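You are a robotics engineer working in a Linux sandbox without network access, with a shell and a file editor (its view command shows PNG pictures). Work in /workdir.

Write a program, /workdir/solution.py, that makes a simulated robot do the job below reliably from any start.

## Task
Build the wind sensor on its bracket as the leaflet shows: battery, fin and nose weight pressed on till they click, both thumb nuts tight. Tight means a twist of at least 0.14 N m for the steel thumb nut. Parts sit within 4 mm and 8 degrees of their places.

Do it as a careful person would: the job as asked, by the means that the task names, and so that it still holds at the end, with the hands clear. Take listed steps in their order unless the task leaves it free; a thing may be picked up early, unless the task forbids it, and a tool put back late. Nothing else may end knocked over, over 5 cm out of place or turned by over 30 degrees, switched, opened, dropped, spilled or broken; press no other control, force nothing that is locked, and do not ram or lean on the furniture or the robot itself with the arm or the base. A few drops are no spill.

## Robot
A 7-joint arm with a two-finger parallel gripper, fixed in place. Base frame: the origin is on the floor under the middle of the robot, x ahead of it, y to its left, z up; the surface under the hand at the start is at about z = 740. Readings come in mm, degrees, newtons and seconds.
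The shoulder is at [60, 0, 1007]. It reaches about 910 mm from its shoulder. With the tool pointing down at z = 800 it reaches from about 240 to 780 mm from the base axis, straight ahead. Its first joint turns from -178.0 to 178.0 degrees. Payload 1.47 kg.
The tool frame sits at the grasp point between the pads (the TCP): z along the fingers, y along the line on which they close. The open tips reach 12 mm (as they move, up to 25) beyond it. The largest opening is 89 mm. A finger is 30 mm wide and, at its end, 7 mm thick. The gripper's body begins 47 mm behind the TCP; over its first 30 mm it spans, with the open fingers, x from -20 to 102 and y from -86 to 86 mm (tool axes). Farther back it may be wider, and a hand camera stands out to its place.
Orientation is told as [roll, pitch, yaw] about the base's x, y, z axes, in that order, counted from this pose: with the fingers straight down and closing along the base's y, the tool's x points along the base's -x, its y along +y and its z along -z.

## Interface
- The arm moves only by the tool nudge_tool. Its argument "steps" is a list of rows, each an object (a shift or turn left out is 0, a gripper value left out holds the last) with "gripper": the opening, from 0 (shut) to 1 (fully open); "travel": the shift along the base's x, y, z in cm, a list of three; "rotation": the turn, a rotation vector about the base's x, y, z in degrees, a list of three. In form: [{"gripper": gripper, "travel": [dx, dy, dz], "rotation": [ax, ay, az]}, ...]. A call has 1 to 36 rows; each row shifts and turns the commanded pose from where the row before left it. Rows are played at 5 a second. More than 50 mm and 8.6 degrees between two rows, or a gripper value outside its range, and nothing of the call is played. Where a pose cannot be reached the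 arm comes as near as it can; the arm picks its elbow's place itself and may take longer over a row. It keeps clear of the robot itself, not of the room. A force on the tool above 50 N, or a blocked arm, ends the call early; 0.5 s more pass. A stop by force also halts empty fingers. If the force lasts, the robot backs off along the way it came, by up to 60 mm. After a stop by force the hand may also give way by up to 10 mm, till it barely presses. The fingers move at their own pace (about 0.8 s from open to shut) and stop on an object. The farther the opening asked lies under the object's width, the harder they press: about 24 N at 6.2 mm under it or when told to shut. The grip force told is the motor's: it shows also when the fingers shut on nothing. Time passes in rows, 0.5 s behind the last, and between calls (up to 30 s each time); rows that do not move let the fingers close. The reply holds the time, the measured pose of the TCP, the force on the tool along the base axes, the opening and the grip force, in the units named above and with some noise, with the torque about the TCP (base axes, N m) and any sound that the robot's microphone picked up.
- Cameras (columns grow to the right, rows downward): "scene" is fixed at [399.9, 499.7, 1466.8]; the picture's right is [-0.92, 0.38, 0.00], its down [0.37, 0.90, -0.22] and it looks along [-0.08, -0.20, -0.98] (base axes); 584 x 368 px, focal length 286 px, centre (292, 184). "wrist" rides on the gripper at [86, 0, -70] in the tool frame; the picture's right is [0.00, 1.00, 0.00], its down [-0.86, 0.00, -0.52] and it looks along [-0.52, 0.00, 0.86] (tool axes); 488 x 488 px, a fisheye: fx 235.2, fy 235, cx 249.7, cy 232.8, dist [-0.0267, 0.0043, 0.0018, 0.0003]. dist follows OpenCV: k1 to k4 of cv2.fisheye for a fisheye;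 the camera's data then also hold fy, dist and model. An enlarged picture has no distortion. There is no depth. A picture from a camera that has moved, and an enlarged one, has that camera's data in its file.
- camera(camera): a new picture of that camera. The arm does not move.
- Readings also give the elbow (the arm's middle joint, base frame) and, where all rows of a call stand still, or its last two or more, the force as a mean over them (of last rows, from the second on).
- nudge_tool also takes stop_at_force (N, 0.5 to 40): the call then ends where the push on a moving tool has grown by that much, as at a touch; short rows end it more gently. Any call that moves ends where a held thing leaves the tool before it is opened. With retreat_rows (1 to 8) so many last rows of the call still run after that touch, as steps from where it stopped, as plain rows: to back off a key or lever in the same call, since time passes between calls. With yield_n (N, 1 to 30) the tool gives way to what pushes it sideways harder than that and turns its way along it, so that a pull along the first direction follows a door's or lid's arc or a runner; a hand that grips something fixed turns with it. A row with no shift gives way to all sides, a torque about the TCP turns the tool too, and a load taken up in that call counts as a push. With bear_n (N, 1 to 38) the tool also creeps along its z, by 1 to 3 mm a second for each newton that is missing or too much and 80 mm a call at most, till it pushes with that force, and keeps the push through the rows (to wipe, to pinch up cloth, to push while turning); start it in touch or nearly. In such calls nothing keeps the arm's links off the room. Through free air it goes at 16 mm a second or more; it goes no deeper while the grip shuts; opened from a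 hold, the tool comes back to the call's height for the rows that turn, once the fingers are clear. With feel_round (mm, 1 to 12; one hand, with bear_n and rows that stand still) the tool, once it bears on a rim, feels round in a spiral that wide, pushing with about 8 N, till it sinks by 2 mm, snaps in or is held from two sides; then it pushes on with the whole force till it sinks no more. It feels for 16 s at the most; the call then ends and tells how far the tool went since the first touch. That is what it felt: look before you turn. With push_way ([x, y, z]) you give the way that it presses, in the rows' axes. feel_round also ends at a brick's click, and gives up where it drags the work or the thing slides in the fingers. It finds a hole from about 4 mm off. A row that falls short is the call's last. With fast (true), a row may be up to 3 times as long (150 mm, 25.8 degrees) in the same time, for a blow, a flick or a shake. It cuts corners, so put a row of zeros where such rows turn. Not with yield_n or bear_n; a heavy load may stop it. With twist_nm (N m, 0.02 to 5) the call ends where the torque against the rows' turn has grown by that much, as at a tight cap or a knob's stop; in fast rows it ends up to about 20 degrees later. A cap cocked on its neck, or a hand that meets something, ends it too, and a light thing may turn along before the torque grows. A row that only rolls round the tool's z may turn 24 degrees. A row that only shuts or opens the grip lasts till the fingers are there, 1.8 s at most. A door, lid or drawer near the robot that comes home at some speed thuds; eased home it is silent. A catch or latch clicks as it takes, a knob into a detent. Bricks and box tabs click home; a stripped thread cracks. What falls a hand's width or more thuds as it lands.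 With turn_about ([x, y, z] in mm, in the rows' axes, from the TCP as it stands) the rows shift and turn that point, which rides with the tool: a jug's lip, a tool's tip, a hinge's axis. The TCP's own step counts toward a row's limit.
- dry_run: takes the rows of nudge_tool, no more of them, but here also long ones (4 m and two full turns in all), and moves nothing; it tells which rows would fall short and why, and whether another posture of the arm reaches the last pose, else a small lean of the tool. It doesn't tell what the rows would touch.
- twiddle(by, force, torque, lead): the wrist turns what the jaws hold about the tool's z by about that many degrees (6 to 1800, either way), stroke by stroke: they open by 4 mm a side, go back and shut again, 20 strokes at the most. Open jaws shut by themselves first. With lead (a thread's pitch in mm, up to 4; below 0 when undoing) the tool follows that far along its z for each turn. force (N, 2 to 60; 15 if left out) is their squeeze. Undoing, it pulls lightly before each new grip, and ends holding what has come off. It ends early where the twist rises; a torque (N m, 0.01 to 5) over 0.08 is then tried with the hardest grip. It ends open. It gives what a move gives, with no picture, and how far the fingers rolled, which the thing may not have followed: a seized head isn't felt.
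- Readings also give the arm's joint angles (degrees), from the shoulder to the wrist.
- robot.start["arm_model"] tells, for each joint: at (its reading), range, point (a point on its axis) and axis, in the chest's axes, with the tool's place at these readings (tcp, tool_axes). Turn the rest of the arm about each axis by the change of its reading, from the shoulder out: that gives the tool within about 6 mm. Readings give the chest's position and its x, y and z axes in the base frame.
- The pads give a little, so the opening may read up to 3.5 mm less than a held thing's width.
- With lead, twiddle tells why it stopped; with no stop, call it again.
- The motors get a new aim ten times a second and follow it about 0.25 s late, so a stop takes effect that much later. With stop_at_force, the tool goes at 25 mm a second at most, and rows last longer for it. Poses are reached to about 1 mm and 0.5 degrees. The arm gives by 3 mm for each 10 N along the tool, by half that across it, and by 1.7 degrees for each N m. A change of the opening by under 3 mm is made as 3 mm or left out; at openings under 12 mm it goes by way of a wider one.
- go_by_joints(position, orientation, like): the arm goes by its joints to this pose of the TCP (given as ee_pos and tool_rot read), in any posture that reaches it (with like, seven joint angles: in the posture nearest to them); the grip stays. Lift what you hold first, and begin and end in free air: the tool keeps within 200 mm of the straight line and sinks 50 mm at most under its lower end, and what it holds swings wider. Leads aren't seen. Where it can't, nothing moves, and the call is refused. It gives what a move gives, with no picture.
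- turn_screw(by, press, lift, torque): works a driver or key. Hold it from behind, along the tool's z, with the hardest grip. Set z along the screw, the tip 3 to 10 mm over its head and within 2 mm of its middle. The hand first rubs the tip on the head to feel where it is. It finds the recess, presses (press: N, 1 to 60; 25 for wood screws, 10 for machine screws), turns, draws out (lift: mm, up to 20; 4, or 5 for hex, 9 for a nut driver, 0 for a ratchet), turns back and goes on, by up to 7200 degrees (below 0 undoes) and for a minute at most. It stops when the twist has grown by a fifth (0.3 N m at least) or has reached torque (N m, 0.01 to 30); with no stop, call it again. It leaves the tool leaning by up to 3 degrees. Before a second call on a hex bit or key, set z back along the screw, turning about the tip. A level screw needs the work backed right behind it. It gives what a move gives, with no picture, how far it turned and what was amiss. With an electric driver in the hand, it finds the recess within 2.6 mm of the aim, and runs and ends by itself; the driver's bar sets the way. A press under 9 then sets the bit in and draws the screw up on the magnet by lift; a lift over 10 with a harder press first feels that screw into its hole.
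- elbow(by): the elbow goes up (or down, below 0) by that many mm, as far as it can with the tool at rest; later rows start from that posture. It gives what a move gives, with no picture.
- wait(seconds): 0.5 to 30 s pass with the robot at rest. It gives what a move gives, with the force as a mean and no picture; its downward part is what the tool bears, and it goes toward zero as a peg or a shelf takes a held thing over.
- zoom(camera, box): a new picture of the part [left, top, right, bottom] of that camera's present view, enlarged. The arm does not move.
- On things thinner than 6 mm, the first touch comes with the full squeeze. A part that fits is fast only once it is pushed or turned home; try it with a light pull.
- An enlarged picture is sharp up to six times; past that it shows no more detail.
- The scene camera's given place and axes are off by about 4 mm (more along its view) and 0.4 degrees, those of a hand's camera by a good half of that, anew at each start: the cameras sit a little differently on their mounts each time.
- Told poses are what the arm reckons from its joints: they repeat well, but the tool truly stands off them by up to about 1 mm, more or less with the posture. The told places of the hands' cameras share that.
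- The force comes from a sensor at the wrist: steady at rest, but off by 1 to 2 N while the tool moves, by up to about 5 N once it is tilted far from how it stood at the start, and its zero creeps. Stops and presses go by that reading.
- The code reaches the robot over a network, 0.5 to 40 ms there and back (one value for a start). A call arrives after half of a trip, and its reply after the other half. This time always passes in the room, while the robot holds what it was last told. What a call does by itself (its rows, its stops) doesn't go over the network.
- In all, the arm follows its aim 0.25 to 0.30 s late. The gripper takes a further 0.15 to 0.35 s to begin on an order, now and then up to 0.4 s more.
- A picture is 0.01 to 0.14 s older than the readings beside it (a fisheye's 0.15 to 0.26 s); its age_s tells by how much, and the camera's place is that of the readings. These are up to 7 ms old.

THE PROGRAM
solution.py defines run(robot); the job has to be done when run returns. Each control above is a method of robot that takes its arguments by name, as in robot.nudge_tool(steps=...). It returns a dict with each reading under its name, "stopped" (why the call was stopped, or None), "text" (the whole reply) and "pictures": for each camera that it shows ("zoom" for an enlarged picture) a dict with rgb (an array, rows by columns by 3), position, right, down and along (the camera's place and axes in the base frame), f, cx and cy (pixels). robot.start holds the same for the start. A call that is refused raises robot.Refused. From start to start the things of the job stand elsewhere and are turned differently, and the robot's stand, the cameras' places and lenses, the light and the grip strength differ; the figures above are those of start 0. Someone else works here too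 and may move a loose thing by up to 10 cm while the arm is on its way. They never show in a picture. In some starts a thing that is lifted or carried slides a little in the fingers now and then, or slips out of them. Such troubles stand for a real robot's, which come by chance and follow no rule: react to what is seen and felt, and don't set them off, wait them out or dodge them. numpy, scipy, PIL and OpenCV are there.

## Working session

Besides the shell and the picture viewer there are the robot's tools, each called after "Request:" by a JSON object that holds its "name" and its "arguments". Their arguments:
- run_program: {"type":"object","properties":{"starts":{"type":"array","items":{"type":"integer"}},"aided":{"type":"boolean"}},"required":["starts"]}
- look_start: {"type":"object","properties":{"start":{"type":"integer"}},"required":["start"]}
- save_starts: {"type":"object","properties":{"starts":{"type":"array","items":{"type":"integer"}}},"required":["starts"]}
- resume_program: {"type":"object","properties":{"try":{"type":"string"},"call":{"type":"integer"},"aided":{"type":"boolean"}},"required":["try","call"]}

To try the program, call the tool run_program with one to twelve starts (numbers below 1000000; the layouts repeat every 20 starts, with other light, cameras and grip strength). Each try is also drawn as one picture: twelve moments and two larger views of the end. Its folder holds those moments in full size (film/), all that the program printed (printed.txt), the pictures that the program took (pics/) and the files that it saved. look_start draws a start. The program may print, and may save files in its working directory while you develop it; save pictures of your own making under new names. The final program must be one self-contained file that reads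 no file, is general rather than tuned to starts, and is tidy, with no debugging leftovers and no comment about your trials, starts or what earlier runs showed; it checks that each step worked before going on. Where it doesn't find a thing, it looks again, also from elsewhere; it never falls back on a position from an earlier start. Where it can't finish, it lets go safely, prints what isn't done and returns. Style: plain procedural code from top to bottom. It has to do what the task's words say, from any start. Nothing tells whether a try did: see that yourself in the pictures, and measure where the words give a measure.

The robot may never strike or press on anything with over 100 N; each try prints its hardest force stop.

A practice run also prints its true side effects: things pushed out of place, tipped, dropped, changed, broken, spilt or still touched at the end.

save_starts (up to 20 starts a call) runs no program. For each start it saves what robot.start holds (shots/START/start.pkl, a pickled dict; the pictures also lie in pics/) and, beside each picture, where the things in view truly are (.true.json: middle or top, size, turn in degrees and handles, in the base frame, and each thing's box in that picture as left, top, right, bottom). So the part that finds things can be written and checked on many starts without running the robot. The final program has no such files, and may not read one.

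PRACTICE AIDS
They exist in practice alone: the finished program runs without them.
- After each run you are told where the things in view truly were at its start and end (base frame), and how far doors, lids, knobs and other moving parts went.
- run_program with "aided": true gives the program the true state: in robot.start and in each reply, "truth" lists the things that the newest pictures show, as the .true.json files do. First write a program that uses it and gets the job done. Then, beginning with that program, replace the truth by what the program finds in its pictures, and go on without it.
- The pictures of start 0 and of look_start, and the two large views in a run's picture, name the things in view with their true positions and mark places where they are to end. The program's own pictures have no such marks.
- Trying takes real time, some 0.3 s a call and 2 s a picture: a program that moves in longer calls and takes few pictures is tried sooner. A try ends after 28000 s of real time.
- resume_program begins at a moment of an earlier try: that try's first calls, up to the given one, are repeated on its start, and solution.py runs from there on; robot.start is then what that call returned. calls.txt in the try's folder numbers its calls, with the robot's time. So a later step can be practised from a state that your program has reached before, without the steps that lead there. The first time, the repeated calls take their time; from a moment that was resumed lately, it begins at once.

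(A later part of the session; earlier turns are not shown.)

```bash
cd /workdir/dev; cat h_job.py
```

```text
from g_plan import *
# ---------------------------------------------------------------- the leaflet's steps

def post(x, z):
    return [(x - 20, 0, z), (x + 20, 0, z), (x, 20, z), (x, -20, z), (x, 0, z + 51)]


def step(kind, base, seat, entry, rests_at, focus):
    """One part's place on its base. It starts to go in at entry mm over its seat, and sinks to rests_at unforced.

    focus holds the points of the base to look at before it goes in.
    """
    return SimpleNamespace(kind=kind, base=base, seat=seat, entry=entry, rests_at=rests_at, focus=focus,
                           name=None, fast=False, done=False)


HOLDER, LOW_POST, TALL_POST = [(x, y, 43 + 12 * (x * y > 0)) for x in (-24, 24) for y in (-17, 17)], post(-120, 56), post(120, 90)
STEPS = [step("battery", "bracket", shift(z=42), 14, 9, HOLDER),
         step("bearing", "bracket", shift(-120, 0, 46), 60, 0, LOW_POST),
         step("bearing", "bracket", shift(120, 0, 80), 60, 0, TALL_POST),
         step("hub", "bracket", shift(*AXLES["hub"]), 38, 0, LOW_POST),
         *[step("cup", "hub", socket, 11, 0, None) for socket in SOCKETS],
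         step("vane", "bracket", shift(*AXLES["vane"]), 38, 0, TALL_POST),
         step("nut", "bracket", shift(-120, 0, 97), 9, 6, LOW_POST),
         step("nut", "bracket", shift(120, 0, 131), 9, 6, TALL_POST),
         step("nose", "vane", shift(-52, 0, 12), 12.5, 3, [(-66, -13, 0), (-66, 13, 26), (-38, 13, 0), (-38, -13, 26)]),
         step("fin", "vane", shift(111, 0, 16), 12, 5, [(85, -12, 0), (85, 12, 16), (135, 12, 0), (135, -12, 16)])]
PARTS = ["battery", "bearing 1", "bearing 2", "hub", "cup 1", "cup 2", "cup 3", "vane", "nut 1", "nut 2", "nose", "fin"]
FITS_AS_IT_FELL = ("cup", "vane", "fin")
HANDY = 14.0
lost = {}


def seat_of(todo):
    return world[todo.base].pose @ todo.seat


def loaded_seat(todo):
    """The seat as it stands under a push: the vane has play on its post and dips at its tail."""
    seat = seat_of(todo)
    return upright(seat[:3, 3], yaw_of(seat)) @ turn(y=3) if todo.kind == "fin" else seat


# ---------------------------------------------------------------- finding the bracket and the parts

def go_round(middle, distance, *names):
    """Takes the camera to one side of a point after the other, where it can, and where it sees the named things."""
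    points = body_of(names[0]) if names else middle[None]
    for side in (180, 100, 260, 20, 140, 220, 320, 60):
        for far, lean in itertools.product((1, 1.4), (0, 15, 30, 45)):
            T = looking_at(middle, azimuth(middle) + side, far * distance, lean, azimuth(middle))
            if stance(T, arm.opening, obstacles())[0] < 4 and (not names or in_sight(points, T, *names) > 0.7):
                travel(T)
                yield
                break


def middle_of(name):
    return apply(world[name].pose, world[name].model.skin.mean(0))


def locate_bracket():
    """Finds the bracket and the leaflet behind it, and learns from the bracket how the camera sits."""
    world.clear()
    arm.mount, start = np.eye(4), azimuth(arm.pose[:3, 3])
    if not (find(["bracket"], 0.6 * start) or find(["bracket"], -0.6 * start)):
        raise Trouble("the bracket isn't to be seen")
    bracket, found = world["bracket"], []
    bracket.pose = upright((*bracket.pose[:2, 3], TABLE), yaw_of(bracket.pose))
    for by in (0, -25, 25, -50, 50):
        chart = wide_look(overlook(azimuth(apply(bracket.pose, [0, 300, 0])) + by, 540, 370, 35))
        found += [leaflet_pose(chart)] if chart else []
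        if found and found[-1][0] > 0.35:
            break
    score, pose = max(found, key=lambda pair: pair[0], default=(0, None))
    say('leaflet', score)  # DBG
    if score > 0.1:
        world["leaflet"] = SimpleNamespace(model=LEAFLET, pose=pose, base=None)
    views = [snap(apply(bracket.pose, focus), 7) for _ in itertools.islice(go_round(apply(bracket.pose, [0, 0, 70]), 230), 4)
             for focus in (HOLDER, LOW_POST, TALL_POST)]
    if len(views) < 6:
        raise Trouble("the bracket can't be seen from enough sides")
    arm.mount, bracket.pose = calibrate(BRACKET, bracket.pose, views)
    say('mount', offset(np.eye(4), arm.mount), bracket.pose[:3, 3], yaw_of(bracket.pose), len(views))  # DBG
    if fit(BRACKET, bracket.pose, views, STANDING, 1).support < 0.75:
        raise Trouble("what was taken for the bracket doesn't look like it from near by")


def loose(kind=None):
    return [name for name in PARTS if name in world and not world[name].base and kind in (None, kind_of(name))]


def forget(name):
    lost[name] = world.pop(name).pose[:3, 3]
    if name == "fin":
        world.pop("fin stand", None)


def examine(name):
    """Looks at a part from two sides to make sure how it lies."""
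    item, middle, fits = world[name], middle_of(name), []
    model, views = item.model, [picture_of(name, 14) for _ in itertools.islice(go_round(middle, 170, name), 2)]
    for rest in model.rests if views else []:
        centred = shift(*-apply(rest, model.skin.mean(0)) * [1, 1, 0]) @ rest
        guesses = [upright((*middle[:2], TABLE), yaw) @ centred for yaw in yaws_of(model, rest)]
        fits.append(search(model, guesses, views, LOOSE if model is CUP else STANDING, 10, others_than(name), about=level_frame(model, rest)))
        say('examine', name, views[0].n, len(fits), '%.2f' % fits[-1].support, fits[-1].count, fits[-1].pose[:3, 3], fits[-1].pose[2, :3])  # DBG
    if fits:
        found = max(fits, key=lambda found: found.support)
        item.pose = right_way_up(model, found.pose, views[0])
        if found.support < SEEN:
            forget(name)


def find_parts():
    """Looks for the parts whose places aren't known; one that was lost may have fallen over."""
    missing = [name for name in PARTS if name not in world]
    for name in missing:
        if name in lost and find([name], azimuth(lost[name]), True):
            examine(name)
    if any(name not in lost for name in missing):
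        find(missing + STANDS, azimuth(world["bracket"].pose[:3, 3]))
        lost.update({name: world["bracket"].pose[:3, 3] for name in missing if name not in world})
    if any(name not in world for name in missing):
        raise Trouble("not to be seen: " + ", ".join(name for name in missing if name not in world))


# ---------------------------------------------------------------- moving parts about

def pick(plan):
    name, grip, before = plan.name, plan.grip, world[plan.name].pose
    item = world[name]
    hover(name, grip)
    hidden = in_sight(body_of(name), arm.pose, name) < 0.6
    if not any(measure_on_table(name) for _ in (itertools.islice(go_round(middle_of(name), 170, name), 2) if hidden else [0])):
        forget(name)
        raise Trouble(f"the {name} is no longer where it was")
    moved = cdist(apply(item.pose, item.model.skin[::5]), apply(before, item.model.skin)).min(1).max()
    if moved > 8 or item.pose[:3, 2] @ before[:3, 2] < 0.9 or not postures(item.pose @ grip.tool, 0.999):
        raise Trouble(f"the {name} doesn't lie as it seemed to")
    tried[name, id(grip)] += 1
    if hidden:
        hover(name, grip)
    take_hold(name, grip)
    start_carrying(name, grip)
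    if plan.out.any() and feel_to(shift(*plan.out + 2 * UP) @ arm.aim, 8, 4) > 3:
        let_go()
        raise Trouble(f"the {name} is caught")
    go_straight(shift(z=20) @ arm.aim, 7)
    measure_in_hand()


def set_down(place):
    name, item = arm.held, world[arm.held]
    on_table = shift(z=TABLE - lowest(item.model, place)) @ place
    travel(shift(z=15) @ place @ inverse(arm.in_hand))
    measure_in_hand()
    go_straight(shift(z=9) @ place @ inverse(arm.in_hand))
    feel_to(shift(z=-3) @ on_table @ inverse(arm.in_hand), 3, 1.5)
    let_go()
    item.pose = on_table
    if not measure_on_table(name):
        forget(name)
        raise Trouble(f"the {name} didn't stay as it was set down")


def free_the_hand():
    """After a mishap: sets down what is held, as upright as can be, or notes that it is gone."""
    name = arm.held
    try:
        name and measure_in_hand()
    except Trouble:
        if arm.opening < arm.width / 2:
            let_go()
            return forget(name)
    if name:
        points = obstacles()
        for rest, rise in itertools.product(range(len(world[name].model.rests)), (1, 6, 12, 25)):
            places = spare_places(name, rest, rise)
            costs = [stance(place @ inverse(arm.in_hand), arm.opening + 10, points, 15)[0] for place in places]
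            if min(costs, default=np.inf) < np.inf:
                return set_down(places[int(np.argmin(costs))])
        raise Trouble(f"there is no way to set the {name} down")
    if arm.width is not None:
        let_go()


def plan_aside(name):
    """A plan to set a part down in a spare place, as upright as can be."""
    now = rest_of(world[name])
    if now == 0:
        places = spare_places(name, 0, 1)
        return best_grip(name, places, "plain", HANDY) or best_grip(name, places, "fine")
    plans = (best_grip(name, spare_places(name, rest, 6), "fallen") for rest in range(now + 1))
    return next(filter(None, plans), None)


def move_aside(name):
    """Sets a part down where it is easier to take; if it is hemmed in, a neighbour instead."""
    gap = lambda other: norm(world[other].pose[:3, 3] - world[name].pose[:3, 3])
    plan = next(filter(None, (plan_aside(other) for other in sorted(loose(), key=gap) if gap(other) < 150)), None)
    if plan is None:
        raise Trouble(f"there is no way to take the {name}")
    say('aside', plan.name, plan.cost, plan.grip.cost, plan.out, plan.place[:3, 3], lean_of(plan.place))  # DBG
    pick(plan)
    set_down(plan.place)


def is_in_the_way(name):
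    """Whether a part would be hard to get at once the steps before its own are done."""
    item, kind, poses = world[name], kind_of(name), {"bracket": world["bracket"].pose}
    if kind == "fin" or cdist(apply(item.pose, item.model.skin[::9])[:, :2], apply(poses["bracket"], SENSOR.skin)[:, :2]).min() > 80:
        return False
    stand_ins = {}
    for i, each in enumerate(STEPS[:max(i for i, each in enumerate(STEPS) if each.kind == kind)]):
        poses[each.kind] = poses[each.base] @ each.seat
        stand_ins[i] = SimpleNamespace(model=ROTOR if (each.kind, kind) == ("hub", "cup") else KINDS[each.kind][0], pose=poses[each.kind])
    world.update(stand_ins)
    plan = best_grip(name, [shift(z=5) @ item.pose], "fallen" if rest_of(item) else "plain", HANDY)
    for key in stand_ins:
        del world[key]
    return plan is None


def make_room():
    """Stands fallen parts up again, and draws out those that the sensor would come to overhang."""
    find_parts()
    for name in loose():
        item = world[name]
        for _ in range(4):
            if item.pose is getattr(item, "at_hand", None):
                break
            if rest_of(item) and kind_of(name) not in FITS_AS_IT_FELL or is_in_the_way(name):
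                move_aside(name)
            else:
                item.at_hand = item.pose


# ---------------------------------------------------------------- turning the hub and the vane

def spin_model(rotor, by):
    """Turns the hub or the vane in the mind alone."""
    put(rotor, pivoted(world[rotor].pose, shift(*world[rotor].pose[:3, 3]), "z", [by])[0])


def swing(rotor, by):
    """Turns the hub or the vane on its post."""
    cups = riders_of("hub") if rotor == "hub" else []
    if rotor == "vane":
        holds = [("vane", pinch((x, 0, 2), yaw, lean, 11.8)) for x in (45, 70) for yaw in (0, 180) for lean in range(-30, 31, 10)]
    else:
        holds = [(cup, pinch((12, 0, 3), yaw, lean, 11.2)) for cup in cups for yaw in (0, 180) for lean in (0, -10, 10)]
    axis, best = shift(*world[rotor].pose[:3, 3]), (np.inf,)
    angles = np.linspace(0, by, int(abs(by) / 6) + 2)[1:]
    for name, grip in holds or [("hub", grip) for grip in grips_for("hub", "plain")[:72]]:
        T = world[name].pose @ grip.tool
        cost, joints = stance(T, grip.opening, obstacles(name))
        way = way_through(T, joints, pivoted(T, axis, "z", angles)) if cost + grip.cost < best[0] else None
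        if way_is_clear(way, grip.opening, obstacles(rotor, *riders_of(rotor))):
            cost += grip.cost + stance(way[-1][0], grip.opening, obstacles(rotor, *riders_of(rotor)))[0]
            best = min(best, (cost, name, grip), key=lambda entry: entry[0])
    if best[0] == np.inf:
        if abs(by) < 30:
            raise Trouble(f"there is no way to turn the {rotor}")
        swing(rotor, by / 2)
        return swing(rotor, by / 2)
    _, name, grip = best
    say('swing', rotor, by, name, best[0])  # DBG
    hover(name, grip)
    measure_base(rotor)
    take_hold(name, grip)
    if name in cups:
        bear_down(6, 5)
    start = arm.pose
    stopped = play(pivoted(arm.aim, axis, "z", angles))["stopped"]
    spin_model(rotor, rotvec(arm.pose @ inverse(start))[2])
    let_go()
    if not measure_base(rotor) or stopped:
        raise Trouble(f"the {rotor} didn't turn as it should")


def look_over(base, focus=None):
    """Measures the bracket, the hub or the vane from farther off, from one side after the other until it is seen."""
    middle = apply(world[base].pose, np.mean(focus or [(0, 0, 14)], 0))
    if not any(measure_base(base, focus) for _ in go_round(middle, 190)):
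        raise Trouble(f"the {base} isn't seen where it should be")


def square_up(rotor):
    """Turns the hub or the vane to stand as the leaflet draws it."""
    look_over(rotor)
    for _ in range(3):
        by = wrap(yaw_of(world["bracket"].pose) - yaw_of(world[rotor].pose), world[rotor].model.symmetry)
        if abs(by) > 2:
            swing(rotor, by)


# ---------------------------------------------------------------- fitting a part

def plan_step(todo):
    """The cheapest plan for a step: which part, which grip, and how far its base is turned first."""
    turns = {"hub": range(-165, 181, 15), "vane": range(-150, 181, 30)}.get(todo.base, [0])
    toll = {"hub": 1.0, "vane": 6.0}.get(todo.base, 0.0)
    best, limit = None, np.inf
    for by, name in itertools.product(sorted(turns, key=abs), loose(todo.kind)):
        fallen, extra = rest_of(world[name]) > 0, (toll + abs(by) / 150) * (by != 0)
        if fallen and todo.kind not in FITS_AS_IT_FELL:
            continue
        spin_model(todo.base, by) if by else None
        places = spun(seat_of(todo), 30 if fallen and todo.kind == "vane" else world[name].model.symmetry)
        most = limit - extra if fallen or todo.kind == "fin" else min(limit - extra, HANDY)
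        plan = best_grip(name, places, "fallen" if fallen else "fit", most, todo.entry + 14)
        if plan:
            plan.by, plan.spin = by, inverse(seat_of(todo)) @ plan.place
            best, limit = plan, plan.cost + extra
        spin_model(todo.base, -by) if by else None
    return best


def lower_into(todo, spin):
    """Brings the held part over its seat and lowers it until it rests there."""
    over = lambda height: loaded_seat(todo) @ spin @ shift(z=height) @ inverse(arm.in_hand)
    height = lambda: offset(seat_of(todo), arm.pose @ arm.in_hand)[2]
    for _ in range(3):
        travel(over(todo.entry + 14))
        measure_in_hand()
        if not measure_base(todo.base, todo.focus):
            look_over(todo.base, todo.focus)
            travel(over(todo.entry + 14))
            measure_in_hand()
        go_straight(over(todo.entry + 5), 8)
        measure_in_hand()
        way = straight_way(arm.pose, arm.joints, over(0))
        if (not way or clearance(*way[-1], arm.opening, obstacles()) < -0.5
                or todo.kind == "nut" and norm(apply(arm.in_hand, [0, 0, 9.5])[:2]) > 1.5):
            raise Trouble(f"the {arm.held} sits too awkwardly in the hand")
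        go_straight(over(todo.entry + 2.5))
        feel_to(over(todo.entry - 6), 3, 1)
        if height() < todo.entry - 5:
            feel_to(over(todo.rests_at - 2), 4, 2.5)
        say('felt', offset(seat_of(todo) @ spin, arm.pose @ arm.in_hand), np.subtract(arm.reply['wrist_force'], arm.idle_force))  # DBG
        stalls = 0
        while height() > todo.rests_at + 1.2 and stalls < 2:
            before = height()
            bear_down(4 + 2 * stalls, 6, yield_n=1)
            stalls += height() > before - 0.7
            say('borne', offset(seat_of(todo) @ spin, arm.pose @ arm.in_hand), np.subtract(arm.reply['wrist_force'], arm.idle_force))  # DBG
        if height() < todo.rests_at + 1.7:
            carry_along()
            world[arm.held].base, arm.held = todo.base, None
            return
        go_straight(shift(*seat_of(todo)[:3, 2] * (todo.entry + 6 - height())) @ arm.aim, 6)
    raise Trouble(f"the {arm.held} doesn't go in")


def bring_part(todo):
    make_room()
    for _ in range(3):
        if plan := plan_step(todo):
            break
        move_aside(loose(todo.kind)[0])
    else:
        raise Trouble(f"there is no way to bring the {todo.kind} to its place")
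    say('plan', plan.name, plan.cost, plan.grip.cost, plan.by, plan.out)  # DBG
    if plan.by:
        swing(todo.base, plan.by)
    pick(plan)
    todo.name, todo.fast, arm.clicks = plan.name, False, 0
    lower_into(todo, plan.spin)


def take_again(name):
    """Takes hold of a part that is on its base, as squarely as can be."""
    points, best = obstacles(name), (np.inf,)
    for grip in grips_for(kind_of(name), "fit" if kind_of(name) == "nut" else "plain"):
        if grip.cost < min(best[0], 8):
            best = min(best, (grip.cost + stance(world[name].pose @ grip.tool, grip.opening, points)[0], grip), key=lambda entry: entry[0])
    if best[0] == np.inf:
        raise Trouble(f"there is no way to take hold of the {name} again")
    hover(name, best[1])
    measure(name, [picture_of(name)], LOOSE)
    take_hold(name, best[1])
    return best[1]


def twiddle(way):
    """Turns the nut in the fingers, down the thread or back; tells whether the turning came to a stop."""
    for _ in range(5):
        reply = note(arm.robot.twiddle(by=1800 * way, force=15, torque=0.22 if way > 0 else 1.0, lead=way))
        arm.aim = arm.pose
        say('twiddle', reply['stopped'], reply.get('fingers rolled'), arm.pose[2, 3] - TABLE, reply['moment'])  # DBG
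        if reply["stopped"]:
            return way < 0 or "torque" in reply["stopped"]
    return False


def seat_again(todo):
    """Lifts a part that sits badly and lowers it anew. One that withstands a light pull is left in."""
    item, grip = world[todo.name], take_again(todo.name)
    start = arm.aim
    start_carrying(todo.name, grip)
    if todo.kind == "nut" and todo.fast:
        todo.fast = not twiddle(-1)
        set_grip(0)
    if feel_to(shift(z=8) @ arm.aim, 6, 1) > 4:
        go_straight(start)
        arm.held, arm.clicks = None, 1
        return
    item.base, todo.fast, arm.clicks = None, False, 0
    go_straight(shift(z=todo.entry + 6 - offset(seat_of(todo), arm.pose @ arm.in_hand)[2]) @ arm.aim, 6)
    measure_in_hand()
    lower_into(todo, inverse(seat_of(todo)) @ nearest_seat(todo))


def make_fast(todo):
    """Screws a nut tight, or presses a part till it clicks; tells whether that came about."""
    if todo.kind == "nut":
        return twiddle(1)
    if todo.rests_at == 0:
        return True
    if arm.pose[2, 2] > -0.74:
        let_go()
        take_again(todo.name)
    for force in (12, 19, 25, 30):
        if not arm.clicks:
            bear_down(force, yield_n=2)
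    return arm.clicks > 0


def nearest_seat(todo):
    """Of the poses in which a part is rightly seated, the one nearest to its own."""
    item = world[todo.name]
    return min(spun(seat_of(todo), 1 if todo.kind == "vane" else item.model.symmetry), key=lambda T: norm(offset(T, item.pose)[3:]))


def sits_right(todo):
    off = inverse(seat_of(todo)) @ world[todo.name].pose
    say('sits', todo.name, off[:3, 3], lean_of(off))  # DBG
    return todo.fast and norm(off[:2, 3]) < 3.5 and off[2, 3] < 3 and lean_of(off) < 7.5


def review(todo):
    """Looks at a seat from two sides. The step starts afresh if its part isn't there."""
    name, seat = todo.name, seat_of(todo)
    if name in loose():
        todo.name = None
        return
    item = world.setdefault(name, SimpleNamespace(model=KINDS[todo.kind][0], pose=seat, base=todo.base))
    item.base, views = None, []
    for _ in itertools.islice(go_round(apply(seat, item.model.skin.mean(0)), 170), 2):
        measure_base(todo.base, todo.focus)
        views.append(picture_of(name, 16))
    seat = nearest_seat(todo)
    guesses = [seat @ shift(z=z) @ turn(x, y) for z in range(0, int(todo.entry) + 9, 4) for x in (-10, 0, 10) for y in (-10, 0, 10)]
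    found = search(item.model, guesses, views, LOOSE, 2.5, others_than(name))
    say('review', name, views[0].n, offset(seat, found.pose), found.support)  # DBG
    if found.support > 0.7:
        item.pose, item.base = found.pose, todo.base
    else:
        lost[name], todo.name = lost.get(name, world.pop(name).pose[:3, 3]), None


def fit_part(todo):
    """Does one step of the leaflet, or what is left of it."""
    todo.done = False
    if todo.name:
        review(todo)
    if not todo.name:
        bring_part(todo)
    elif sits_right(todo):
        todo.done = True
        return
    else:
        seat_again(todo)
    todo.fast = make_fast(todo)
    let_go()
    put(todo.name, nearest_seat(todo))
    if todo.base != "bracket":
        measure_base(todo.base, todo.focus)
    todo.done = measure(todo.name, [picture_of(todo.name)], LOOSE) and sits_right(todo)
    if not todo.done:
        raise Trouble(f"the {todo.name} doesn't seem to sit right")


def persist(action, *arguments):
    """Tries an action several times, putting things right in between."""
    for tries_left in range(7, -1, -1):
        try:
            free_the_hand()
            return action(*arguments)
        except Trouble as trouble:
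            print(f"{action.__name__}: {trouble}")
            say('TROUBLE', trouble)  # DBG
            if not tries_left:
                raise


def run(robot):
    learn_arm(robot)
    arm.robot = Logged(robot)  # DBG
    try:
        persist(locate_bracket)
        persist(find_parts)
        build()
    except Trouble as trouble:
        print("Not finished:", trouble)


def build(first=0):
    for i, todo in enumerate(STEPS):
        if i < first: continue
        checkpoint(str(i))  # DBG
        if todo.kind == "vane":
            persist(square_up, "hub")
        persist(fit_part, todo)
    checkpoint('e')  # DBG
    for todo in STEPS:
        if todo.kind == "cup":
            persist(fit_part, todo)
    persist(square_up, "hub")
    persist(square_up, "vane")
    travel(overlook(azimuth(world["bracket"].pose[:3, 3])))
```

```bash
cd /workdir/dev; cat lg.sh raw.sh vw.py dv.py off.py fake.py ed.py rf.py; ./lg.sh 034 13 | tail -60
```

```text
#!/bin/bash
# lg.sh RUN START [from-pattern] : compact notes of a run
grep '^#' /workdir/runs/$1_start$2/log.txt | sed 's/^# //; s/  */ /g; s/\[ /[/g; s/support //' | cut -c1-${W:-130}
#!/bin/bash
# raw.sh RUN START FROM TO : calls in short form
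awk -v a=$3 -v b=$4 '$1 ~ /^[0-9]+$/ {n=$1} n>=a && n<=b' /workdir/runs/$1_start$2/log.txt | grep -vE '^[0-9]+ (wait|zoom)' | sed -E "s/nudge_tool //; s/real [0-9]+ //; s/'steps': //; s/'//g; s/  */ /g; s/\[ /[/g; s/support //; s/, /,/g; s/push_way: \[0,0,-1\]//; s/\{\}//; s/like: \[[^]]*\]//; s/ t [0-9.]+ / /" | cut -c1-${W:-230}
"vw.py RUN START n1,n2.. [names] : views with the world as it was after the next view"
from off import *
import os
from h_job import *
run,s,ns=sys.argv[1],int(sys.argv[2]),eval(sys.argv[3]); names=sys.argv[4].split(',') if len(sys.argv)>4 else []
ims=[]
for n in ns:
    v=dv.runview(run,s,n)
    try: w=pickle.load(open(f'/workdir/runs/{run}_start{s}/view{n+1:03d}.pkl','rb'))
    except: w=pickle.load(open(f'/workdir/runs/{run}_start{s}/view{n:03d}.pkl','rb'))
    me=pickle.load(open(f'/workdir/runs/{run}_start{s}/view{n:03d}.pkl','rb'))
    items=[(KINDS[kind_of(k)][0],me['tool']@w['in_hand'] if k==w['held']==me['held'] else T) for k,T in w['world'].items() if kind_of(k) in names or k in names]
    im=overlay(v,items); ims.append(cv2.resize(im,None,fx=int(os.environ.get("S",480))/max(im.shape),fy=int(os.environ.get("S",480))/max(im.shape)))
sheet(ims,min(len(ims),int(os.environ.get("C",4))),'vw')
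import sys; sys.path.insert(0,'/workdir/dev')
from d_arm import *
import tri,glob,pickle
np.set_printoptions(suppress=True,precision=2,linewidth=170)
def views(run,mount=np.eye(4)):
    out={}
    for f in sorted(glob.glob(f'/workdir/runs/{run}*/pics/*zoom.json')):
        n=int(f.split('/')[-1][:3]); out[n]=make_view(tri.load(run,n)); out[n].n=n; out[n].pose=out[n].told@mount
    return out
def overlay(view,items,gamma=.7,up=1,others=()):
    im=(255*(view.rgb/255)**gamma).astype(np.uint8); im=cv2.resize(im,None,fx=up,fy=up,interpolation=cv2.INTER_CUBIC)
    for m,T in items:
        e=visible_edges(m,T,view,others)
        for u in project(view,apply(T,e[:,:3])): cv2.circle(im,tuple((((u+.5)*up-.5)*16).astype(int)),14,(0,255,0),-1,cv2.LINE_AA,4)
    cv2.putText(im,str(getattr(view,'n','')),(3,14),0,.5,(255,0,255))
    return im
def ortho(view,T,xr,yr,s,gamma=.6,grid=5):
    X,Y=np.meshgrid(np.arange(*xr,1/s),np.arange(yr[1],yr[0],-1/s))
    im=sample(view.rgb,project(view,apply(T,np.stack([X,Y,0*X],-1))))
    im=(255*(im/255)**gamma).astype(np.uint8); g=im.copy()
    for x in range(int(np.ceil(xr[0]/grid))*grid,int(xr[1])+1,grid):
        u=int(round((x-xr[0])*s)); cv2.line(g,(u,0),(u,9999),(0,255,0) if x==0 else (255,255,0))
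        if x%(2*grid)==0: cv2.putText(im,str(x),(u+1,10),0,.35,(255,0,255)); cv2.putText(g,str(x),(u+1,10),0,.35,(255,0,255))
    for y in range(int(np.ceil(yr[0]/grid))*grid,int(yr[1])+1,grid):
        u=int(round((yr[1]-y)*s)); cv2.line(g,(0,u),(9999,u),(0,255,0) if y==0 else (255,255,0))
        if y%(2*grid)==0: cv2.putText(im,str(y),(0,u-1),0,.35,(255,0,255)); cv2.putText(g,str(y),(0,u-1),0,.35,(255,0,255))
    return cv2.addWeighted(im,.7,g,.3,0)
def sheet(ims,cols,name):
    h=max(i.shape[0] for i in ims); w=max(i.shape[1] for i in ims)
    W=np.zeros((h*(-(-len(ims)//cols)),w*cols,3),np.uint8)
    for k,i in enumerate(ims): W[k//cols*h:k//cols*h+i.shape[0],k%cols*w:k%cols*w+i.shape[1]]=i
    cv2.imwrite(f'/workdir/pics/{name}.png',W[...,::-1])
def per_edge(model,T,vs,width=.8):
    "offset (dx,dy,dz,grow) per edge curve"
    for k,e in enumerate(model.edges+model.rounds):
        rnd=k>=len(model.edges)
        m1=thing(model.solids,[] if rnd else [e],[e] if rnd else [])
        ms=[m for m in (edge_matches(m1,T,v,width*1.5) for v in vs) if m]
        if not ms: print(k,'unseen'); continue
        c=e.centre if rnd else e[:,:3].mean(0); ext=np.ones(3)*e.radius if rnd else np.maximum(abs(e[:,:3]-c).max(0),1e-3)
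        P=[m.points.copy() for m in ms]
        def errors(u):
            o=[]
            for m,p in zip(ms,P):
                m.points=p+u[:3]+(p-c)/ext*u[3:]*(ext>.1)*(e.round_in if rnd else 1); o.append(edge_errors(m,T))
            return np.vstack(o)
        st=np.vstack([m.strength for m in ms]); v=np.zeros(6)
        for w in (width,.5,.3): v=settle(errors,st,np.ones(6),v,w)
        er=errors(v); sup=((abs(er)<.3)*(st>.1)).max(1).mean()
        print(k,'round' if rnd else 'edge','c',c,'half',ext,'shift',v[:3],'grow',v[3:],'n',len(st),'sup %.2f'%sup)
def bundle(model,T,groups,spread,free_xy=True,widths=(1.,.6,.4,.3),names=None):
    "joint per-group pose and per-edge shift/grow"
    items=model.edges+model.rounds; ne=len(items); G=len(groups)
    v=np.zeros(6*G+6*ne); sp=np.r_[np.tile(spread,G),np.zeros(6*ne)]
    info=[]
    for k,e in enumerate(items):
        rnd=k>=len(model.edges)
        c=e.centre if rnd else (e[:,:3].max(0)+e[:,:3].min(0))/2; ext=e.round_in*e.radius if rnd else abs(e[:,:3]-c).max(0)
        circ=rnd or (abs(ext[0]-ext[1])<.1*ext[0] and norm(e[:,:2]-c[:2]).std()<.05*ext[0])
        info.append((c,ext,circ,rnd))
        s=sp[6*G+6*k:6*G+6*k+6]
        s[:2]=.5*free_xy; s[2]=0 if rnd else .7; s[3:]=(ext>.1)*.7
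        if circ: s[4:]=0
    def de(k,p,u):
        c,ext,circ,rnd=info[k]; g=u[3:]*1 if not circ else np.ones(3)*u[3]
        return p+u[:3]+(p-c)/np.maximum(ext,1e-3)*g*(ext>.1)
    for w in widths:
        M=[]
        for g,vs in enumerate(groups):
            Tg=nudged(T,v[6*g:6*g+6])
            for view in vs:
                eye=apply(inverse(Tg),view.pose[:3,3]); ed=[];ids=[];raw=[]
                for k,e in enumerate(items):
                    e=visible_edges(thing(model.solids,[] if info[k][3] else [e],[e] if info[k][3] else []),Tg,view)
                    raw.append(e[:,:3].copy()); e[:,:3]=de(k,e[:,:3],v[6*G+6*k:][:6]); ed.append(e); ids.append(np.full(len(e),k))
                ed=np.vstack(ed)
                if len(ed)<4: continue
                import c_fit; old=c_fit.visible_edges; c_fit.visible_edges=lambda *a:ed
                m=edge_matches(model,Tg,view,1.5*w); c_fit.visible_edges=old
                m.raw=np.vstack(raw); m.ids=np.concatenate(ids); m.g=g; M.append(m)
        C=np.array([i[0] for i in info]); E=np.array([i[1] for i in info]); circ=np.array([i[2] for i in info])
        def errors(u):
            U=u[6*G:].reshape(-1,6); Gr=np.where(circ[:,None],U[:,3:4],U[:,3:])*(E>.1)/np.maximum(E,1e-3); Ts=[nudged(T,u[6*g:6*g+6]) for g in range(G)]; o=[]
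            for m in M:
                m.points=m.raw+U[m.ids,:3]+(m.raw-C[m.ids])*Gr[m.ids]; o.append(edge_errors(m,Ts[m.g]))
            return np.vstack(o)
        st=np.vstack([m.strength for m in M]); v=settle(errors,st,sp,v,w)
    er=errors(v); ids=np.concatenate([m.ids for m in M]); sup=((abs(er)<.25)*(st>.1)).max(1)
    for g in range(G): print('group',groups[g][0].n,v[6*g:6*g+6])
    for k in range(ne):
        c,ext,circ,rnd=info[k]; u=v[6*G+6*k:][:6]
        if rnd: print(k,'round',items[k].lo[2],items[k].hi[2],'c',c+u[:3],'r %.2f'%(items[k].radius+u[3]),end=' ')
        elif circ: print(k,'circle c',c+u[:3],'r %.2f'%(norm(items[k][:,:2]-c[:2]).mean()+u[3]),'d',u[[0,1,2,3]],end=' ')
        else: print(k,'edge lo',c+u[:3]-ext-u[3:],'hi',c+u[:3]+ext+u[3:],'d',u,end=' ')
        print('n',(ids==k).sum(),'sup %.2f'%(sup[ids==k].mean() if (ids==k).any() else 0))
    return [nudged(T,v[6*g:6*g+6]) for g in range(G)]

def runview(run,start,n,mount=None):
    d=glob.glob(f'/workdir/runs/{run}_start{start}')[0]; v=pickle.load(open(d+'/view%03d.pkl'%n,'rb'))
    arm.pose=v['tool']; arm.opening=v['opening']; arm.mount=v['mount'] if mount is None else mount
    w=hand_view({**v['pic'],'rgb':cv2.imdecode(v['pic']['rgb'],1)}); w.n=n; w.rec=v; return w
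"offline world from a checkpoint or from the truth"
import sys; sys.path.insert(0,'/workdir/dev')
from e_hand import *
import e_hand,d_arm,pickle,glob,time
np.set_printoptions(suppress=True,precision=2,linewidth=170)
def load(run,tag):
    a,w,_,more=pickle.load(open(glob.glob(f'/workdir/runs/{run}*/state_{tag}.pkl')[0],'rb'))
    learn_arm(SimpleNamespace(start=pickle.load(open('/workdir/shots/0/start.pkl','rb')))); vars(arm).update(a); world.update(w)
    for n,i in world.items(): i.model=globals()[n.rstrip(' 123').upper().replace(' ','_')]
import dv
from dv import sheet,overlay
def sweep(s):
    f=glob.glob(f'/workdir/runs/02[67]_start{s}/sweep.pkl')[0]; out=[]
    for r in pickle.load(open(f,'rb')):
        arm.pose=r['tool']; arm.opening=r['opening']; arm.mount=np.eye(4); v=hand_view(r['pic']); v.truth=r['truth']; v.az=r['az']; out.append(v)
    return out
def truths(s):
    out=[]
    import lay
    for t in lay.truth(s)+[t for v in sweep(s) for t in v.truth]:
        if not any(o['name']==t['name'] and norm(np.array(o['centre'])-t['centre'])<5 for o in out): out.append(t)
    return out
def truth_world(s):
    "world of a layout from the truth"
    g={**globals()}; exec(open('/workdir/dev/dbg.py').read(),g); world.clear()
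    learn_arm(SimpleNamespace(start=pickle.load(open(f'/workdir/shots/{s}/start.pkl','rb'))))
    B=pickle.load(open('/workdir/dev/br.pkl','rb'))[s]; y=round(yaw_of(B)/45)*45; y=-90 if y==90 else y
    p={4:(523.7,-180.7),18:None}.get(s,B[:2,3])
    if p is None: p=B[:2,3]+[0,0]
    world['bracket']=SimpleNamespace(model=BRACKET,pose=upright((*p,740),y))
    world['leaflet']=SimpleNamespace(model=LEAFLET,pose={10:upright((671.5,275.9,740),-45)@upright((114,253,0),6),7:upright((601,206,740),-45)@upright((79,315,0),5)}.get(s,pickle.load(open('/workdir/dev/leaf.pkl','rb'))[s]))
    for t in truths(s):
        k,m,T=g['from_truth'](t)
        if k in('cup','bearing','nut'): k+=' %d'%(1+sum(n[:-2]==k for n in world))
        world[k]=SimpleNamespace(model=m,pose=T)
    world['fin stand']=SimpleNamespace(model=FIN_STAND,pose=world['fin'].pose@shift(z=-17))
"kinematic dry run of the whole job on true layouts"
from off import *
import h_job,g_plan,f_find,e_hand,d_arm,traceback
from h_job import *
LOG=[]
class Fake:
    class Refused(Exception): pass
    def __init__(s): s.T=arm.pose.copy(); s.J=arm.joints.copy(); s.w=88.8; s.t=0
    def rep(s,**k):
        a=Rotation.from_matrix((s.T@inverse(POINTING_DOWN))[:3,:3]).as_euler('xyz',degrees=True)
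        return {'joint angles':s.J,'width':s.w,'ee_pos':s.T[:3,3].copy(),'tool_rot':a,'stopped':None,'wrist_force':np.zeros(3),'moment':0,**k}
    def nudge_tool(s,steps,**o):
        for r in steps:
            s.T=s.T.copy(); s.T[:3,3]+=np.array(r['travel'])*10; s.T[:3,:3]=turn(*r['rotation'])[:3,:3]@s.T[:3,:3]
            J=min(postures(s.T,.9999),key=lambda j:abs(j-s.J).max(),default=None)
            if J is None or abs(J-s.J).max()>50: LOG.append('!jump')
            if J is not None: s.J=J
            if 'gripper' in r: s.w=max(r['gripper']*88.8,arm.width or 0)
        return s.rep(heard='snap' if o.get('bear_n',0)>15 else None)
    def go_by_joints(s,position,orientation,like):
        s.T=shift(*position); s.T[:3,:3]=Rotation.from_euler('xyz',orientation,degrees=True).as_matrix()@POINTING_DOWN[:3,:3]; s.J=np.array(like); return s.rep()
    def wait(s,seconds): return s.rep()
    def twiddle(s,**k): s.T=shift(z=-4)@s.T; return s.rep(stopped='torque')
def say(*a):
    if a[0] in('plan','aside','swing','TROUBLE'): LOG.append(' '.join(x if isinstance(x,str) else str(np.round(np.array(x,float)).astype(int)) if not isinstance(x,Exception) else str(x) for x in a).replace('plan ','').replace(' [0 0 0]',''))
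for m in (h_job,g_plan,f_find,e_hand,d_arm):
    m.say=say; m.checkpoint=lambda *a:0; m.measure=lambda *a,**k:True; m.snap=lambda *a:SimpleNamespace(tool=arm.pose,n=0); m.right_way_up=lambda m,T,v:T; m.search=lambda m,g,*a,**k:SimpleNamespace(pose=g[4],support=1); m.print=lambda *a:0
for s in eval(sys.argv[1]):
    truth_world(s); table_top.clear(); tried.clear(); LOG.clear(); t=time.time(); p,j=arm.pose,arm.joints
    for v in sweep(s):
        c=table_map(v)
        if c: r=ndimage.distance_transform_edt(c.bare)*2>30; table_top.extend(c.grid[::10,::10][r[::10,::10]])
    arm.pose,arm.joints,arm.opening=p,j,88.8
    for i in world.values(): i.base=None
    for x in STEPS: x.name=None; x.fast=False
    arm.held=arm.width=None; arm.robot=Fake()
    T=overlook(azimuth(world['bracket'].pose[:3,3])); arm.robot.T=T; arm.robot.J=postures(T)[0]; note(arm.robot.rep()); arm.aim=T
    try: build()
    except Trouble as e: LOG.append('FAILED')
    print(s,'%ds'%(time.time()-t),'|'.join(LOG),flush=True)
"helpers for edits"
def sub(f,old,new,n=1):
    s=open('/workdir/dev/'+f).read(); assert s.count(old)>=1,(f,old[:60]); assert n!=1 or s.count(old)==1,('many',f,old[:60])
    open('/workdir/dev/'+f,'w').write(s.replace(old,new))
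def redef(f,name,new):
    "replace the function of this name"
    import re
    s=open('/workdir/dev/'+f).read(); m=re.search(r'^def %s\(.*?(?=^\S|\Z)'%name,s,re.S|re.M); assert m,name
    tail=m.group(0)[len(m.group(0).rstrip('\n')):]
    open('/workdir/dev/'+f,'w').write(s[:m.start()]+new.strip('\n')+tail+s[m.end():])
"refused and accepted joint moves, with geometry along the way"
from off import *
import re,ast
def moves(run):
  for f in sorted(glob.glob(f'/workdir/runs/{run}_start*/log.txt')):
    s=int(f.split('_start')[1].split('/')[0]); learn_arm(SimpleNamespace(start=pickle.load(open(f'/workdir/shots/{s%20}/start.pkl','rb')))); J=arm.joints
    for l in open(f):
        if 'go_by_joints' in l:
            m=re.search(r"'like': \[([^\]]*)",l); like=np.array([float(x) for x in m.group(1).split(',') if x.strip() not in('','-')])
            if len(like)<7:
                p=eval(re.search(r"'position': (\[[^\]]*\])",l).group(1)); o=eval(re.search(r"'orientation': (\[[^\]]*\])",l).group(1))
                T=shift(*p); T[:3,:3]=Rotation.from_euler('xyz',o,degrees=True).as_matrix()@POINTING_DOWN[:3,:3]
                like=min(postures(T,.9999),key=lambda j:abs(j[:5]-like[:5]).max())
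            yield f.split('/')[3],'REFUSED' in l,J,like
        m=re.findall(r'\[((?:-?[0-9.]+, ){6}-?[0-9.]+)\]',l)
        if l[0]!='#' and m and ' t None' not in l: J=np.array(eval(m[-1]))
def geo(a,b):
    share=np.linspace(0,1,30); F=[forward(a+s*(b-a)) for s in share]; path=np.array([f[0][:3,3] for f in F])
    chord=path[0]+share[:,None]*(path[-1]-path[0])
    col=[];up=[]
    for T,at,_ in F:
        c=apply(T,hand_corners(40.)); col.append(cdist(c,arm.shoulder+np.linspace(0,-400,9)[:,None]*UP).min()); up.append(cdist(c,at[1]+np.linspace(0,1,8)[:,None]*(at[3]-at[1])).min())
    return np.array([norm(path-chord).max(),min(path[0,2],path[-1,2])-path[:,2].min(),min(col),min(up),norm(path[0]-path[-1])])
if __name__=='__main__':
  np.set_printoptions(precision=0); ok=[]
  for run in sys.argv[1:]:
    for r,ref,a,b in moves(run):
        g=geo(a,b)
        if ref: print(r,a,b,g)
        else: ok.append((g,a,b))
  G=np.array([o[0] for o in ok]); print('accepted',len(G),'max',G.max(0),'min',G.min(0))
  D=np.array([abs(o[2]-o[1]) for o in ok]); print('max joint change',D.max(0)); B=np.array([o[2] for o in ok]); print(B.min(0),B.max(0))
  for g,a,b in sorted(ok,key=lambda o:-abs(o[2]-o[1])[4])[:8]: print(a,b,g)
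pick_out vane 299 3 0.33 0.08 411 37 [590.48 198.92 750.07] [-0.02 -1. 0. ]
pick_out vane 300 1 0.31 0.01 422 48 [552.76 192.35 740. ] [0. 0. 1.]
pick_out vane 300 2 0.31 0.01 339 59 [580.09 139.77 750.05] [-0.02 1. 0. ]
pick_out vane 300 3 0.32 0.03 365 42 [537.47 177.17 749.95] [-0.02 -1. 0. ]
pick_out vane 304 1 0.71 0.31 349 19 [783.72 32.9 739.78] [0. 0. 1.]
pick_out vane 304 2 0.74 0.29 318 23 [775.4 33.77 750.1 ] [-0.02 1. 0. ]
pick_out vane 304 3 0.68 0.30 276 22 [783.46 42.7 750.01] [-0.02 -1. 0. ]
pick_out vane 305 1 0.41 0.23 262 66 [633.49 177.09 739.98] [0. 0. 1.]
pick_out vane 305 2 0.40 0.18 198 45 [654.22 179.37 750.09] [-0.02 1. 0. ]
pick_out vane 305 3 0.48 0.26 258 72 [631.29 170.49 750.02] [-0.02 -1. 0. ]
pick_out vane 306 1 0.27 0.08 377 35 [626.37 165.25 740.01] [0. 0. 1.]
pick_out vane 306 2 0.27 0.11 328 41 [630.14 159.71 750.05] [-0.02 1. 0. ]
pick_out vane 306 3 0.25 0.12 297 31 [613.36 140.77 750.01] [-0.02 -1. 0. ]
pick_out vane 312 1 0.27 0.11 447 12 [720.47 153.06 750.1 ] [-0.02 1. 0. ]
pick_out vane 312 2 0.20 0.11 332 16 [732.35 126.69 749.65] [-0.02 -1. 0. ]
TROUBLE not to be seen: vane
pick_out vane 319 1 0.69 0.24 326 19 [830.18 92.52 740.03] [0. 0. 1.]
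pick_out vane 319 2 0.67 0.22 392 13 [813.18 128.61 749.84] [-0.02 1. 0. ]
pick_out vane 319 3 0.68 0.30 297 19 [801.72 122.72 749.93] [-0.02 -1. 0. ]
pick_out vane 320 1 0.41 0.35 245 47 [704.02 217. 739.94] [0. 0. 1.]
pick_out vane 320 2 0.38 0.36 109 71 [694.7 205.68 749.94] [-0.02 1. 0. ]
pick_out vane 320 3 0.28 0.30 98 69 [708.5 220.73 749.95] [-0.02 -1. 0. ]
pick_out vane 322 1 0.64 0.28 302 10 [816.43 58.88 739.88] [0. 0. 1.]
pick_out vane 322 2 0.60 0.31 282 19 [815.33 54.67 750.21] [-0.02 1. 0. ]
pick_out vane 322 3 0.68 0.31 244 9 [819.54 67.07 750.02] [-0.02 -1. 0. ]
pick_out vane 324 1 0.75 0.28 380 11 [830.29 169.04 739.91] [0. 0. 1.]
pick_out vane 324 2 0.64 0.34 254 12 [822.71 158.26 750.06] [-0.02 1. 0. ]
pick_out vane 324 3 0.62 0.23 319 13 [840.71 181.8 750.13] [-0.02 -1. 0. ]
pick_out vane 325 1 0.50 0.35 410 14 [742.28 256.66 739.79] [0. 0. 1.]
pick_out vane 325 2 0.54 0.35 394 17 [748.62 262.93 750. ] [-0.02 1. 0. ]
pick_out vane 325 3 0.44 0.41 297 13 [728.68 258.32 749.78] [-0.02 -1. 0. ]
pick_out vane 327 1 0.29 0.39 306 13 [818.37 68.86 740.04] [0. 0. 1.]
pick_out vane 327 2 0.31 0.44 207 14 [809.82 101.14 749.97] [-0.02 1. 0. ]
pick_out vane 327 3 0.31 0.47 223 16 [792.93 80.07 750.06] [-0.02 -1. 0. ]
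pick_out vane 329 1 0.36 0.19 176 72 [814.5 215.41 739.99] [0. 0. 1.]
pick_out vane 329 2 0.37 0.24 157 72 [809.3 215.89 750.26] [-0.02 1. 0. ]
pick_out vane 329 3 0.44 0.12 256 72 [776.96 231.19 749.78] [-0.02 -1. 0. ]
pick_out vane 331 1 0.64 0.18 401 28 [827.71 194.12 740.08] [0. 0. 1.]
pick_out vane 331 2 0.73 0.27 287 26 [818.01 188.51 750.15] [-0.02 1. 0. ]
pick_out vane 331 3 0.70 0.24 338 31 [815.32 208.14 750.16] [-0.02 -1. 0. ]
pick_out vane 333 1 0.36 0.15 285 10 [758.91 73.94 740.01] [0. 0. 1.]
pick_out vane 333 2 0.33 0.16 309 7 [764.2 64.7 750.13] [-0.02 1. 0. ]
pick_out vane 333 3 0.40 0.15 320 12 [740.53 66.92 750.15] [-0.02 -1. 0. ]
pick_out vane 334 1 0.31 0.06 384 3 [734.93 69.9 739.95] [0. 0. 1.]
pick_out vane 334 2 0.33 0.12 325 5 [734.66 66.99 750.01] [-0.02 -1. 0. ]
pick_out vane 335 1 0.31 0.02 342 25 [644.7 157.01 740.01] [0. 0. 1.]
pick_out vane 335 2 0.32 0.01 347 39 [621.71 148.91 750. ] [-0.02 1. 0. ]
pick_out vane 335 3 0.32 0.01 270 29 [615.81 165.6 750. ] [-0.02 -1. 0. ]
pick_out vane 339 1 0.53 0.25 268 9 [756.07 96.6 740.02] [0. 0. 1.]
pick_out vane 339 2 0.44 0.19 242 8 [759.84 68.01 750.05] [-0.02 1. 0. ]
pick_out vane 339 3 0.41 0.17 236 6 [774.52 72.9 750. ] [-0.02 -1. 0. ]
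pick_out vane 340 1 0.40 0.29 294 16 [777.01 60.84 740.14] [0. 0. 1.]
pick_out vane 340 2 0.42 0.19 304 15 [766.3 48.26 749.94] [-0.02 1. 0. ]
pick_out vane 340 3 0.36 0.25 215 15 [783.85 76.22 749.97] [-0.02 -1. 0. ]
pick_out vane 341 1 0.34 0.08 257 44 [629.84 124.86 740.03] [0. 0. 1.]
pick_out vane 341 2 0.34 0.10 213 36 [631.95 121.14 750.02] [-0.02 1. 0. ]
pick_out vane 341 3 0.33 0.08 275 44 [621. 141.3 749.98] [-0.02 -1. 0. ]
REFUSED go_by_joints it found no way there; nothing moved {'position': [242.76740139531458, -275.08623699984696, 1020.001887478049
REFUSED go_by_joints it found no way there; nothing moved {'position': [242.7607492611768, -275.075745971895, 1049.9924585964382],
REFUSED go_by_joints it found no way there; nothing moved {'position': [242.7607492611768, -275.075745971895, 1049.9924585964382],
```

```bash
cd /workdir/dev; ./lg.sh 034 13 | grep -v pick_out | grep -n -A22 'checkpoint 7'; ./lg.sh 034 13 | grep -v pick_out | grep -c .
```

```text
103:checkpoint 7 310
104-measure hub 89 [-0.02 0.16 0.05 -0.25 0.86 0.46] 0.92 687
105-swing hub 31.04305114496799 cup 2 3.216232784781189
106-measure hub 90 [0.21 -0.05 -0.31 -0.14 -0.36 0.19] 0.91 644
107-measure hub 91 [0.7 0.26 0.36 0.01 -0.21 -0.94] 0.92 652
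108-plan vane 0.867206317057618 0.0 0 [0. 0. 0.]
109-measure vane 92 [-1.11 -1.85 0.28 0. 0. 0.07] 0.85 376
110-measure vane 93 [-0.06 -0.37 -0.2 0.15 -0.09 0.64] 0.85 396
111-measure vane 95 [-0.21 0.18 0. 0.75 0.22 0.09] 0.92 413
112-measure bracket 97 [-0.16 -1.28 0.13 0. 0. -0. ] 0.98 228
113-measure vane 98 [0.05 -0.04 0.06 -0.12 0.01 -0. ] 0.92 412
114-felt [0.14 0.21 -0.02 0.13 -0.18 0.09] [0.2 -0.5 2.4]
115-measure vane 100 [-0.34 -0.71 0.34 -0.4 2.63 0.32] 0.40 358
116-TROUBLE the vane doesn't seem to sit right
117-measure bracket 101 [0.33 -0.07 0.06 0. 0. -0. ] 0.96 149
118-measure bracket 103 [0.07 0.31 0.06 0. 0. -0. ] 0.96 162
119-review vane 102 [-1.53 -0.1 1.27 0.43 5.94 0.91] 0.53097415
120-TROUBLE not to be seen: vane
121-TROUBLE not to be seen: vane
122-TROUBLE not to be seen: vane
123-TROUBLE not to be seen: vane
124-TROUBLE not to be seen: vane
125-TROUBLE not to be seen: vane
128
```

```bash
cd /workdir/dev; S=500 C=3 python3 vw.py 034 13 '[92,93,95,100,102,104]' vane; ./raw.sh 034 13 335 375 | cut -c1-200
```

```text
335 {(3,[0.0,-0.0,20.0],[-0.0,-0.0,0.0])} [764.4,-103.8,797.9] [0.2,-0.1,151.3] [-0.1,-0.3,-1.1] [0.04,0.0,-0.01] 20.0 24.6 [-8.1,65.1,-0.7,43.9,0.4,71.2,20.2]  
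# measure vane 93 [-0.06 -0.37 -0.2 0.15 -0.09 0.64] 0.85 396
339 go_by_joints {position: [721.82,157.33,969.95],orientation: [0.38,-0.05,104.6],} [721.5,157.7,969.4] [0.4,0.1,104.5] [-0.3,0.0,-0.7] [0.02,-0.03,-0.01] 20.0 25.0 [14.2,51.1,-2.0,40.7,1.5,88.6,88.4
340 {(2,[0.69,-0.11,-37.69],[-0.05,-0.01,0.0])} [722.7,157.4,932.9] [0.2,0.1,104.6] [-0.5,0.0,-0.3] [-0.01,-0.03,0.01] 20.0 25.2 [14.4,49.1,-2.1,50.3,1.6,80.9,88.2]  
# measure vane 95 [-0.21 0.18 0. 0.75 0.22 0.09] 0.92 413
# measure bracket 97 [-0.16 -1.28 0.13 0. 0. -0. ] 0.98 228
345 {(2,[-0.76,-0.63,-8.97],[-0.69,0.38,-0.09])} [722.0,156.5,923.2] [0.7,0.7,104.6] [-0.7,-0.1,-0.6] [0.02,-0.08,0.0] 20.0 25.1 [14.7,49.2,-2.4,51.5,1.1,80.0,88.3]  
# measure vane 98 [0.05 -0.04 0.06 -0.12 0.01 -0. ] 0.92 412
349 {(1,[-0.07,0.01,-2.56],[0.08,-0.09,0.0])} [721.8,156.4,920.4] [0.7,0.7,104.6] [-0.3,-0.2,-0.7] [0.04,-0.02,0.0] 20.0 24.9 [14.7,49.2,-2.4,52.0,1.1,79.5,88.3]  
350 {(9,[-0.0,0.0,-8.5],[0.0,0.0,-0.0]),stop_at_force: 3} [721.4,156.9,912.5] [0.7,0.7,104.6] [-0.4,-0.3,-0.9] [0.06,-0.06,0.01] 20.0 25.3 [14.8,49.0,-2.4,53.7,1.2,78.0,88.4]  
351 {(14,[0.0,-0.0,-34.0],[0.0,0.0,-0.0]),stop_at_force: 4} [721.8,156.7,880.3] [0.6,0.6,104.6] [-0.5,-0.2,2.0] [0.06,-0.03,0.01] 20.0 24.5 [14.9,49.5,-2.5,58.1,1.3,73.0,88.3]  
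# felt [0.14 0.21 -0.02 0.13 -0.18 0.09] [0.2 -0.5 2.4]
352 {(1,[0.0,0.0,0.0],[0.0,0.0,0.0])} [721.9,156.7,879.7] [0.6,0.6,104.6] [0.5,-0.1,1.3] [0.04,0.01,0.0] 30.0 0.0 [14.9,49.5,-2.5,58.2,1.3,72.9,88.3] {mean force: [-0.03,-0.17,1.69]} 
353 {(5,[0.46,0.49,39.99],[0.0,0.0,0.0]),stop_at_force: 15} [721.5,157.2,919.1] [0.8,0.5,104.6] [-0.4,-0.1,-0.3] [0.02,-0.05,-0.01] 30.0 0.0 [14.8,49.3,-2.5,52.0,1.4,79.6,88.2]  
# measure vane 100 [-0.34 -0.71 0.34 -0.4 2.63 0.32] 0.40 358
# TROUBLE the vane doesnt seem to sit right
356 go_by_joints {position: [715.05,136.28,937.73],orientation: [-0.0,-0.03,-168.23],} [715.1,136.6,937.8] [0.2,-0.1,-168.3] [-0.5,0.1,-0.5] [-0.01,-0.05,-0.01] 30.0 0.0 [10.3,44.4,2.8,57.6,-2.2,78.2,
# measure bracket 101 [0.33 -0.07 0.06 0. 0. -0. ] 0.96 149
360 go_by_joints {position: [705.84,156.66,933.59],orientation: [-14.79,2.53,111.44],} [705.6,157.0,932.9] [-14.7,2.7,111.5] [-0.6,0.1,-0.5] [-0.01,-0.09,-0.02] 30.0 0.0 [14.2,28.8,-0.4,88.2,-0.7,48.0
# measure bracket 103 [0.07 0.31 0.06 0. 0. -0. ] 0.96 162
# review vane 102 [-1.53 -0.1 1.27 0.43 5.94 0.91] 0.53097415
364 go_by_joints {position: [545.8,64.45,1089.96],orientation: [-0.0,14.98,-172.43],} [545.2,64.3,1089.7] [0.2,15.2,-172.2] [-0.5,-0.1,-0.4] [0.01,-0.07,0.0] 30.0 0.0 [4.6,-10.1,2.8,112.3,0.4,62.6,-0.
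366 camera {camera: wrist} t None None None None None None None None {taken: } 
# pick_out vane 106 1 0.72 0.24 353 3 [793.34 127.15 739.95] [0. 0. 1.]
# pick_out vane 106 2 0.72 0.23 341 13 [780.04 162.8 750.08] [-0.02 1. 0. ]
# pick_out vane 106 3 0.59 0.15 294 4 [795.43 145.98 749.97] [-0.02 -1. 0. ]
# pick_out vane 107 1 0.50 0.20 381 5 [847.16 95.53 739.92] [0. 0. 1.]
# pick_out vane 107 2 0.48 0.29 308 15 [845.88 84.22 750.07] [-0.02 1. 0. ]
# pick_out vane 107 3 0.46 0.22 413 16 [864.78 89.68 749.91] [-0.02 -1. 0. ]
# pick_out vane 108 1 0.25 0.22 184 32 [724.57 205.35 739.94] [0. 0. 1.]
# pick_out vane 108 2 0.26 0.13 311 36 [721.55 220.43 750. ] [-0.02 1. 0. ]
# pick_out vane 108 3 0.29 0.36 261 24 [712.87 208.44 750.07] [-0.02 -1. 0. ]
370 go_by_joints {position: [674.51,82.9,1019.97],orientation: [-0.0,24.99,-172.3],} [674.7,82.9,1019.9] [0.2,24.8,-172.4] [-1.1,0.0,-0.6] [0.0,-0.19,-0.02] 30.0 0.1 [4.9,10.4,3.1,104.5,-1.3,40.3,1.0]
372 camera {camera: wrist} t None None None None None None None None {taken: } 
# pick_out vane 110 1 0.69 0.26 464 8 [838.5 67.95 740.07] [0. 0. 1.]
# pick_out vane 110 2 0.56 0.25 359 12 [841.24 53.36 750.04] [-0.02 1. 0. ]
# pick_out vane 110 3 0.60 0.19 421 15 [851.52 93.52 749.98] [-0.02 -1. 0. ]
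374 go_by_joints {position: [522.52,-162.21,1089.96],orientation: [-0.0,14.98,160.69],} [522.7,-161.4,1088.8] [-0.1,15.1,160.7] [-0.3,0.0,-0.6] [0.01,-0.07,-0.01] 30.0 0.1 [-17.2,-9.9,-1.9,112.2,-0.3,
```

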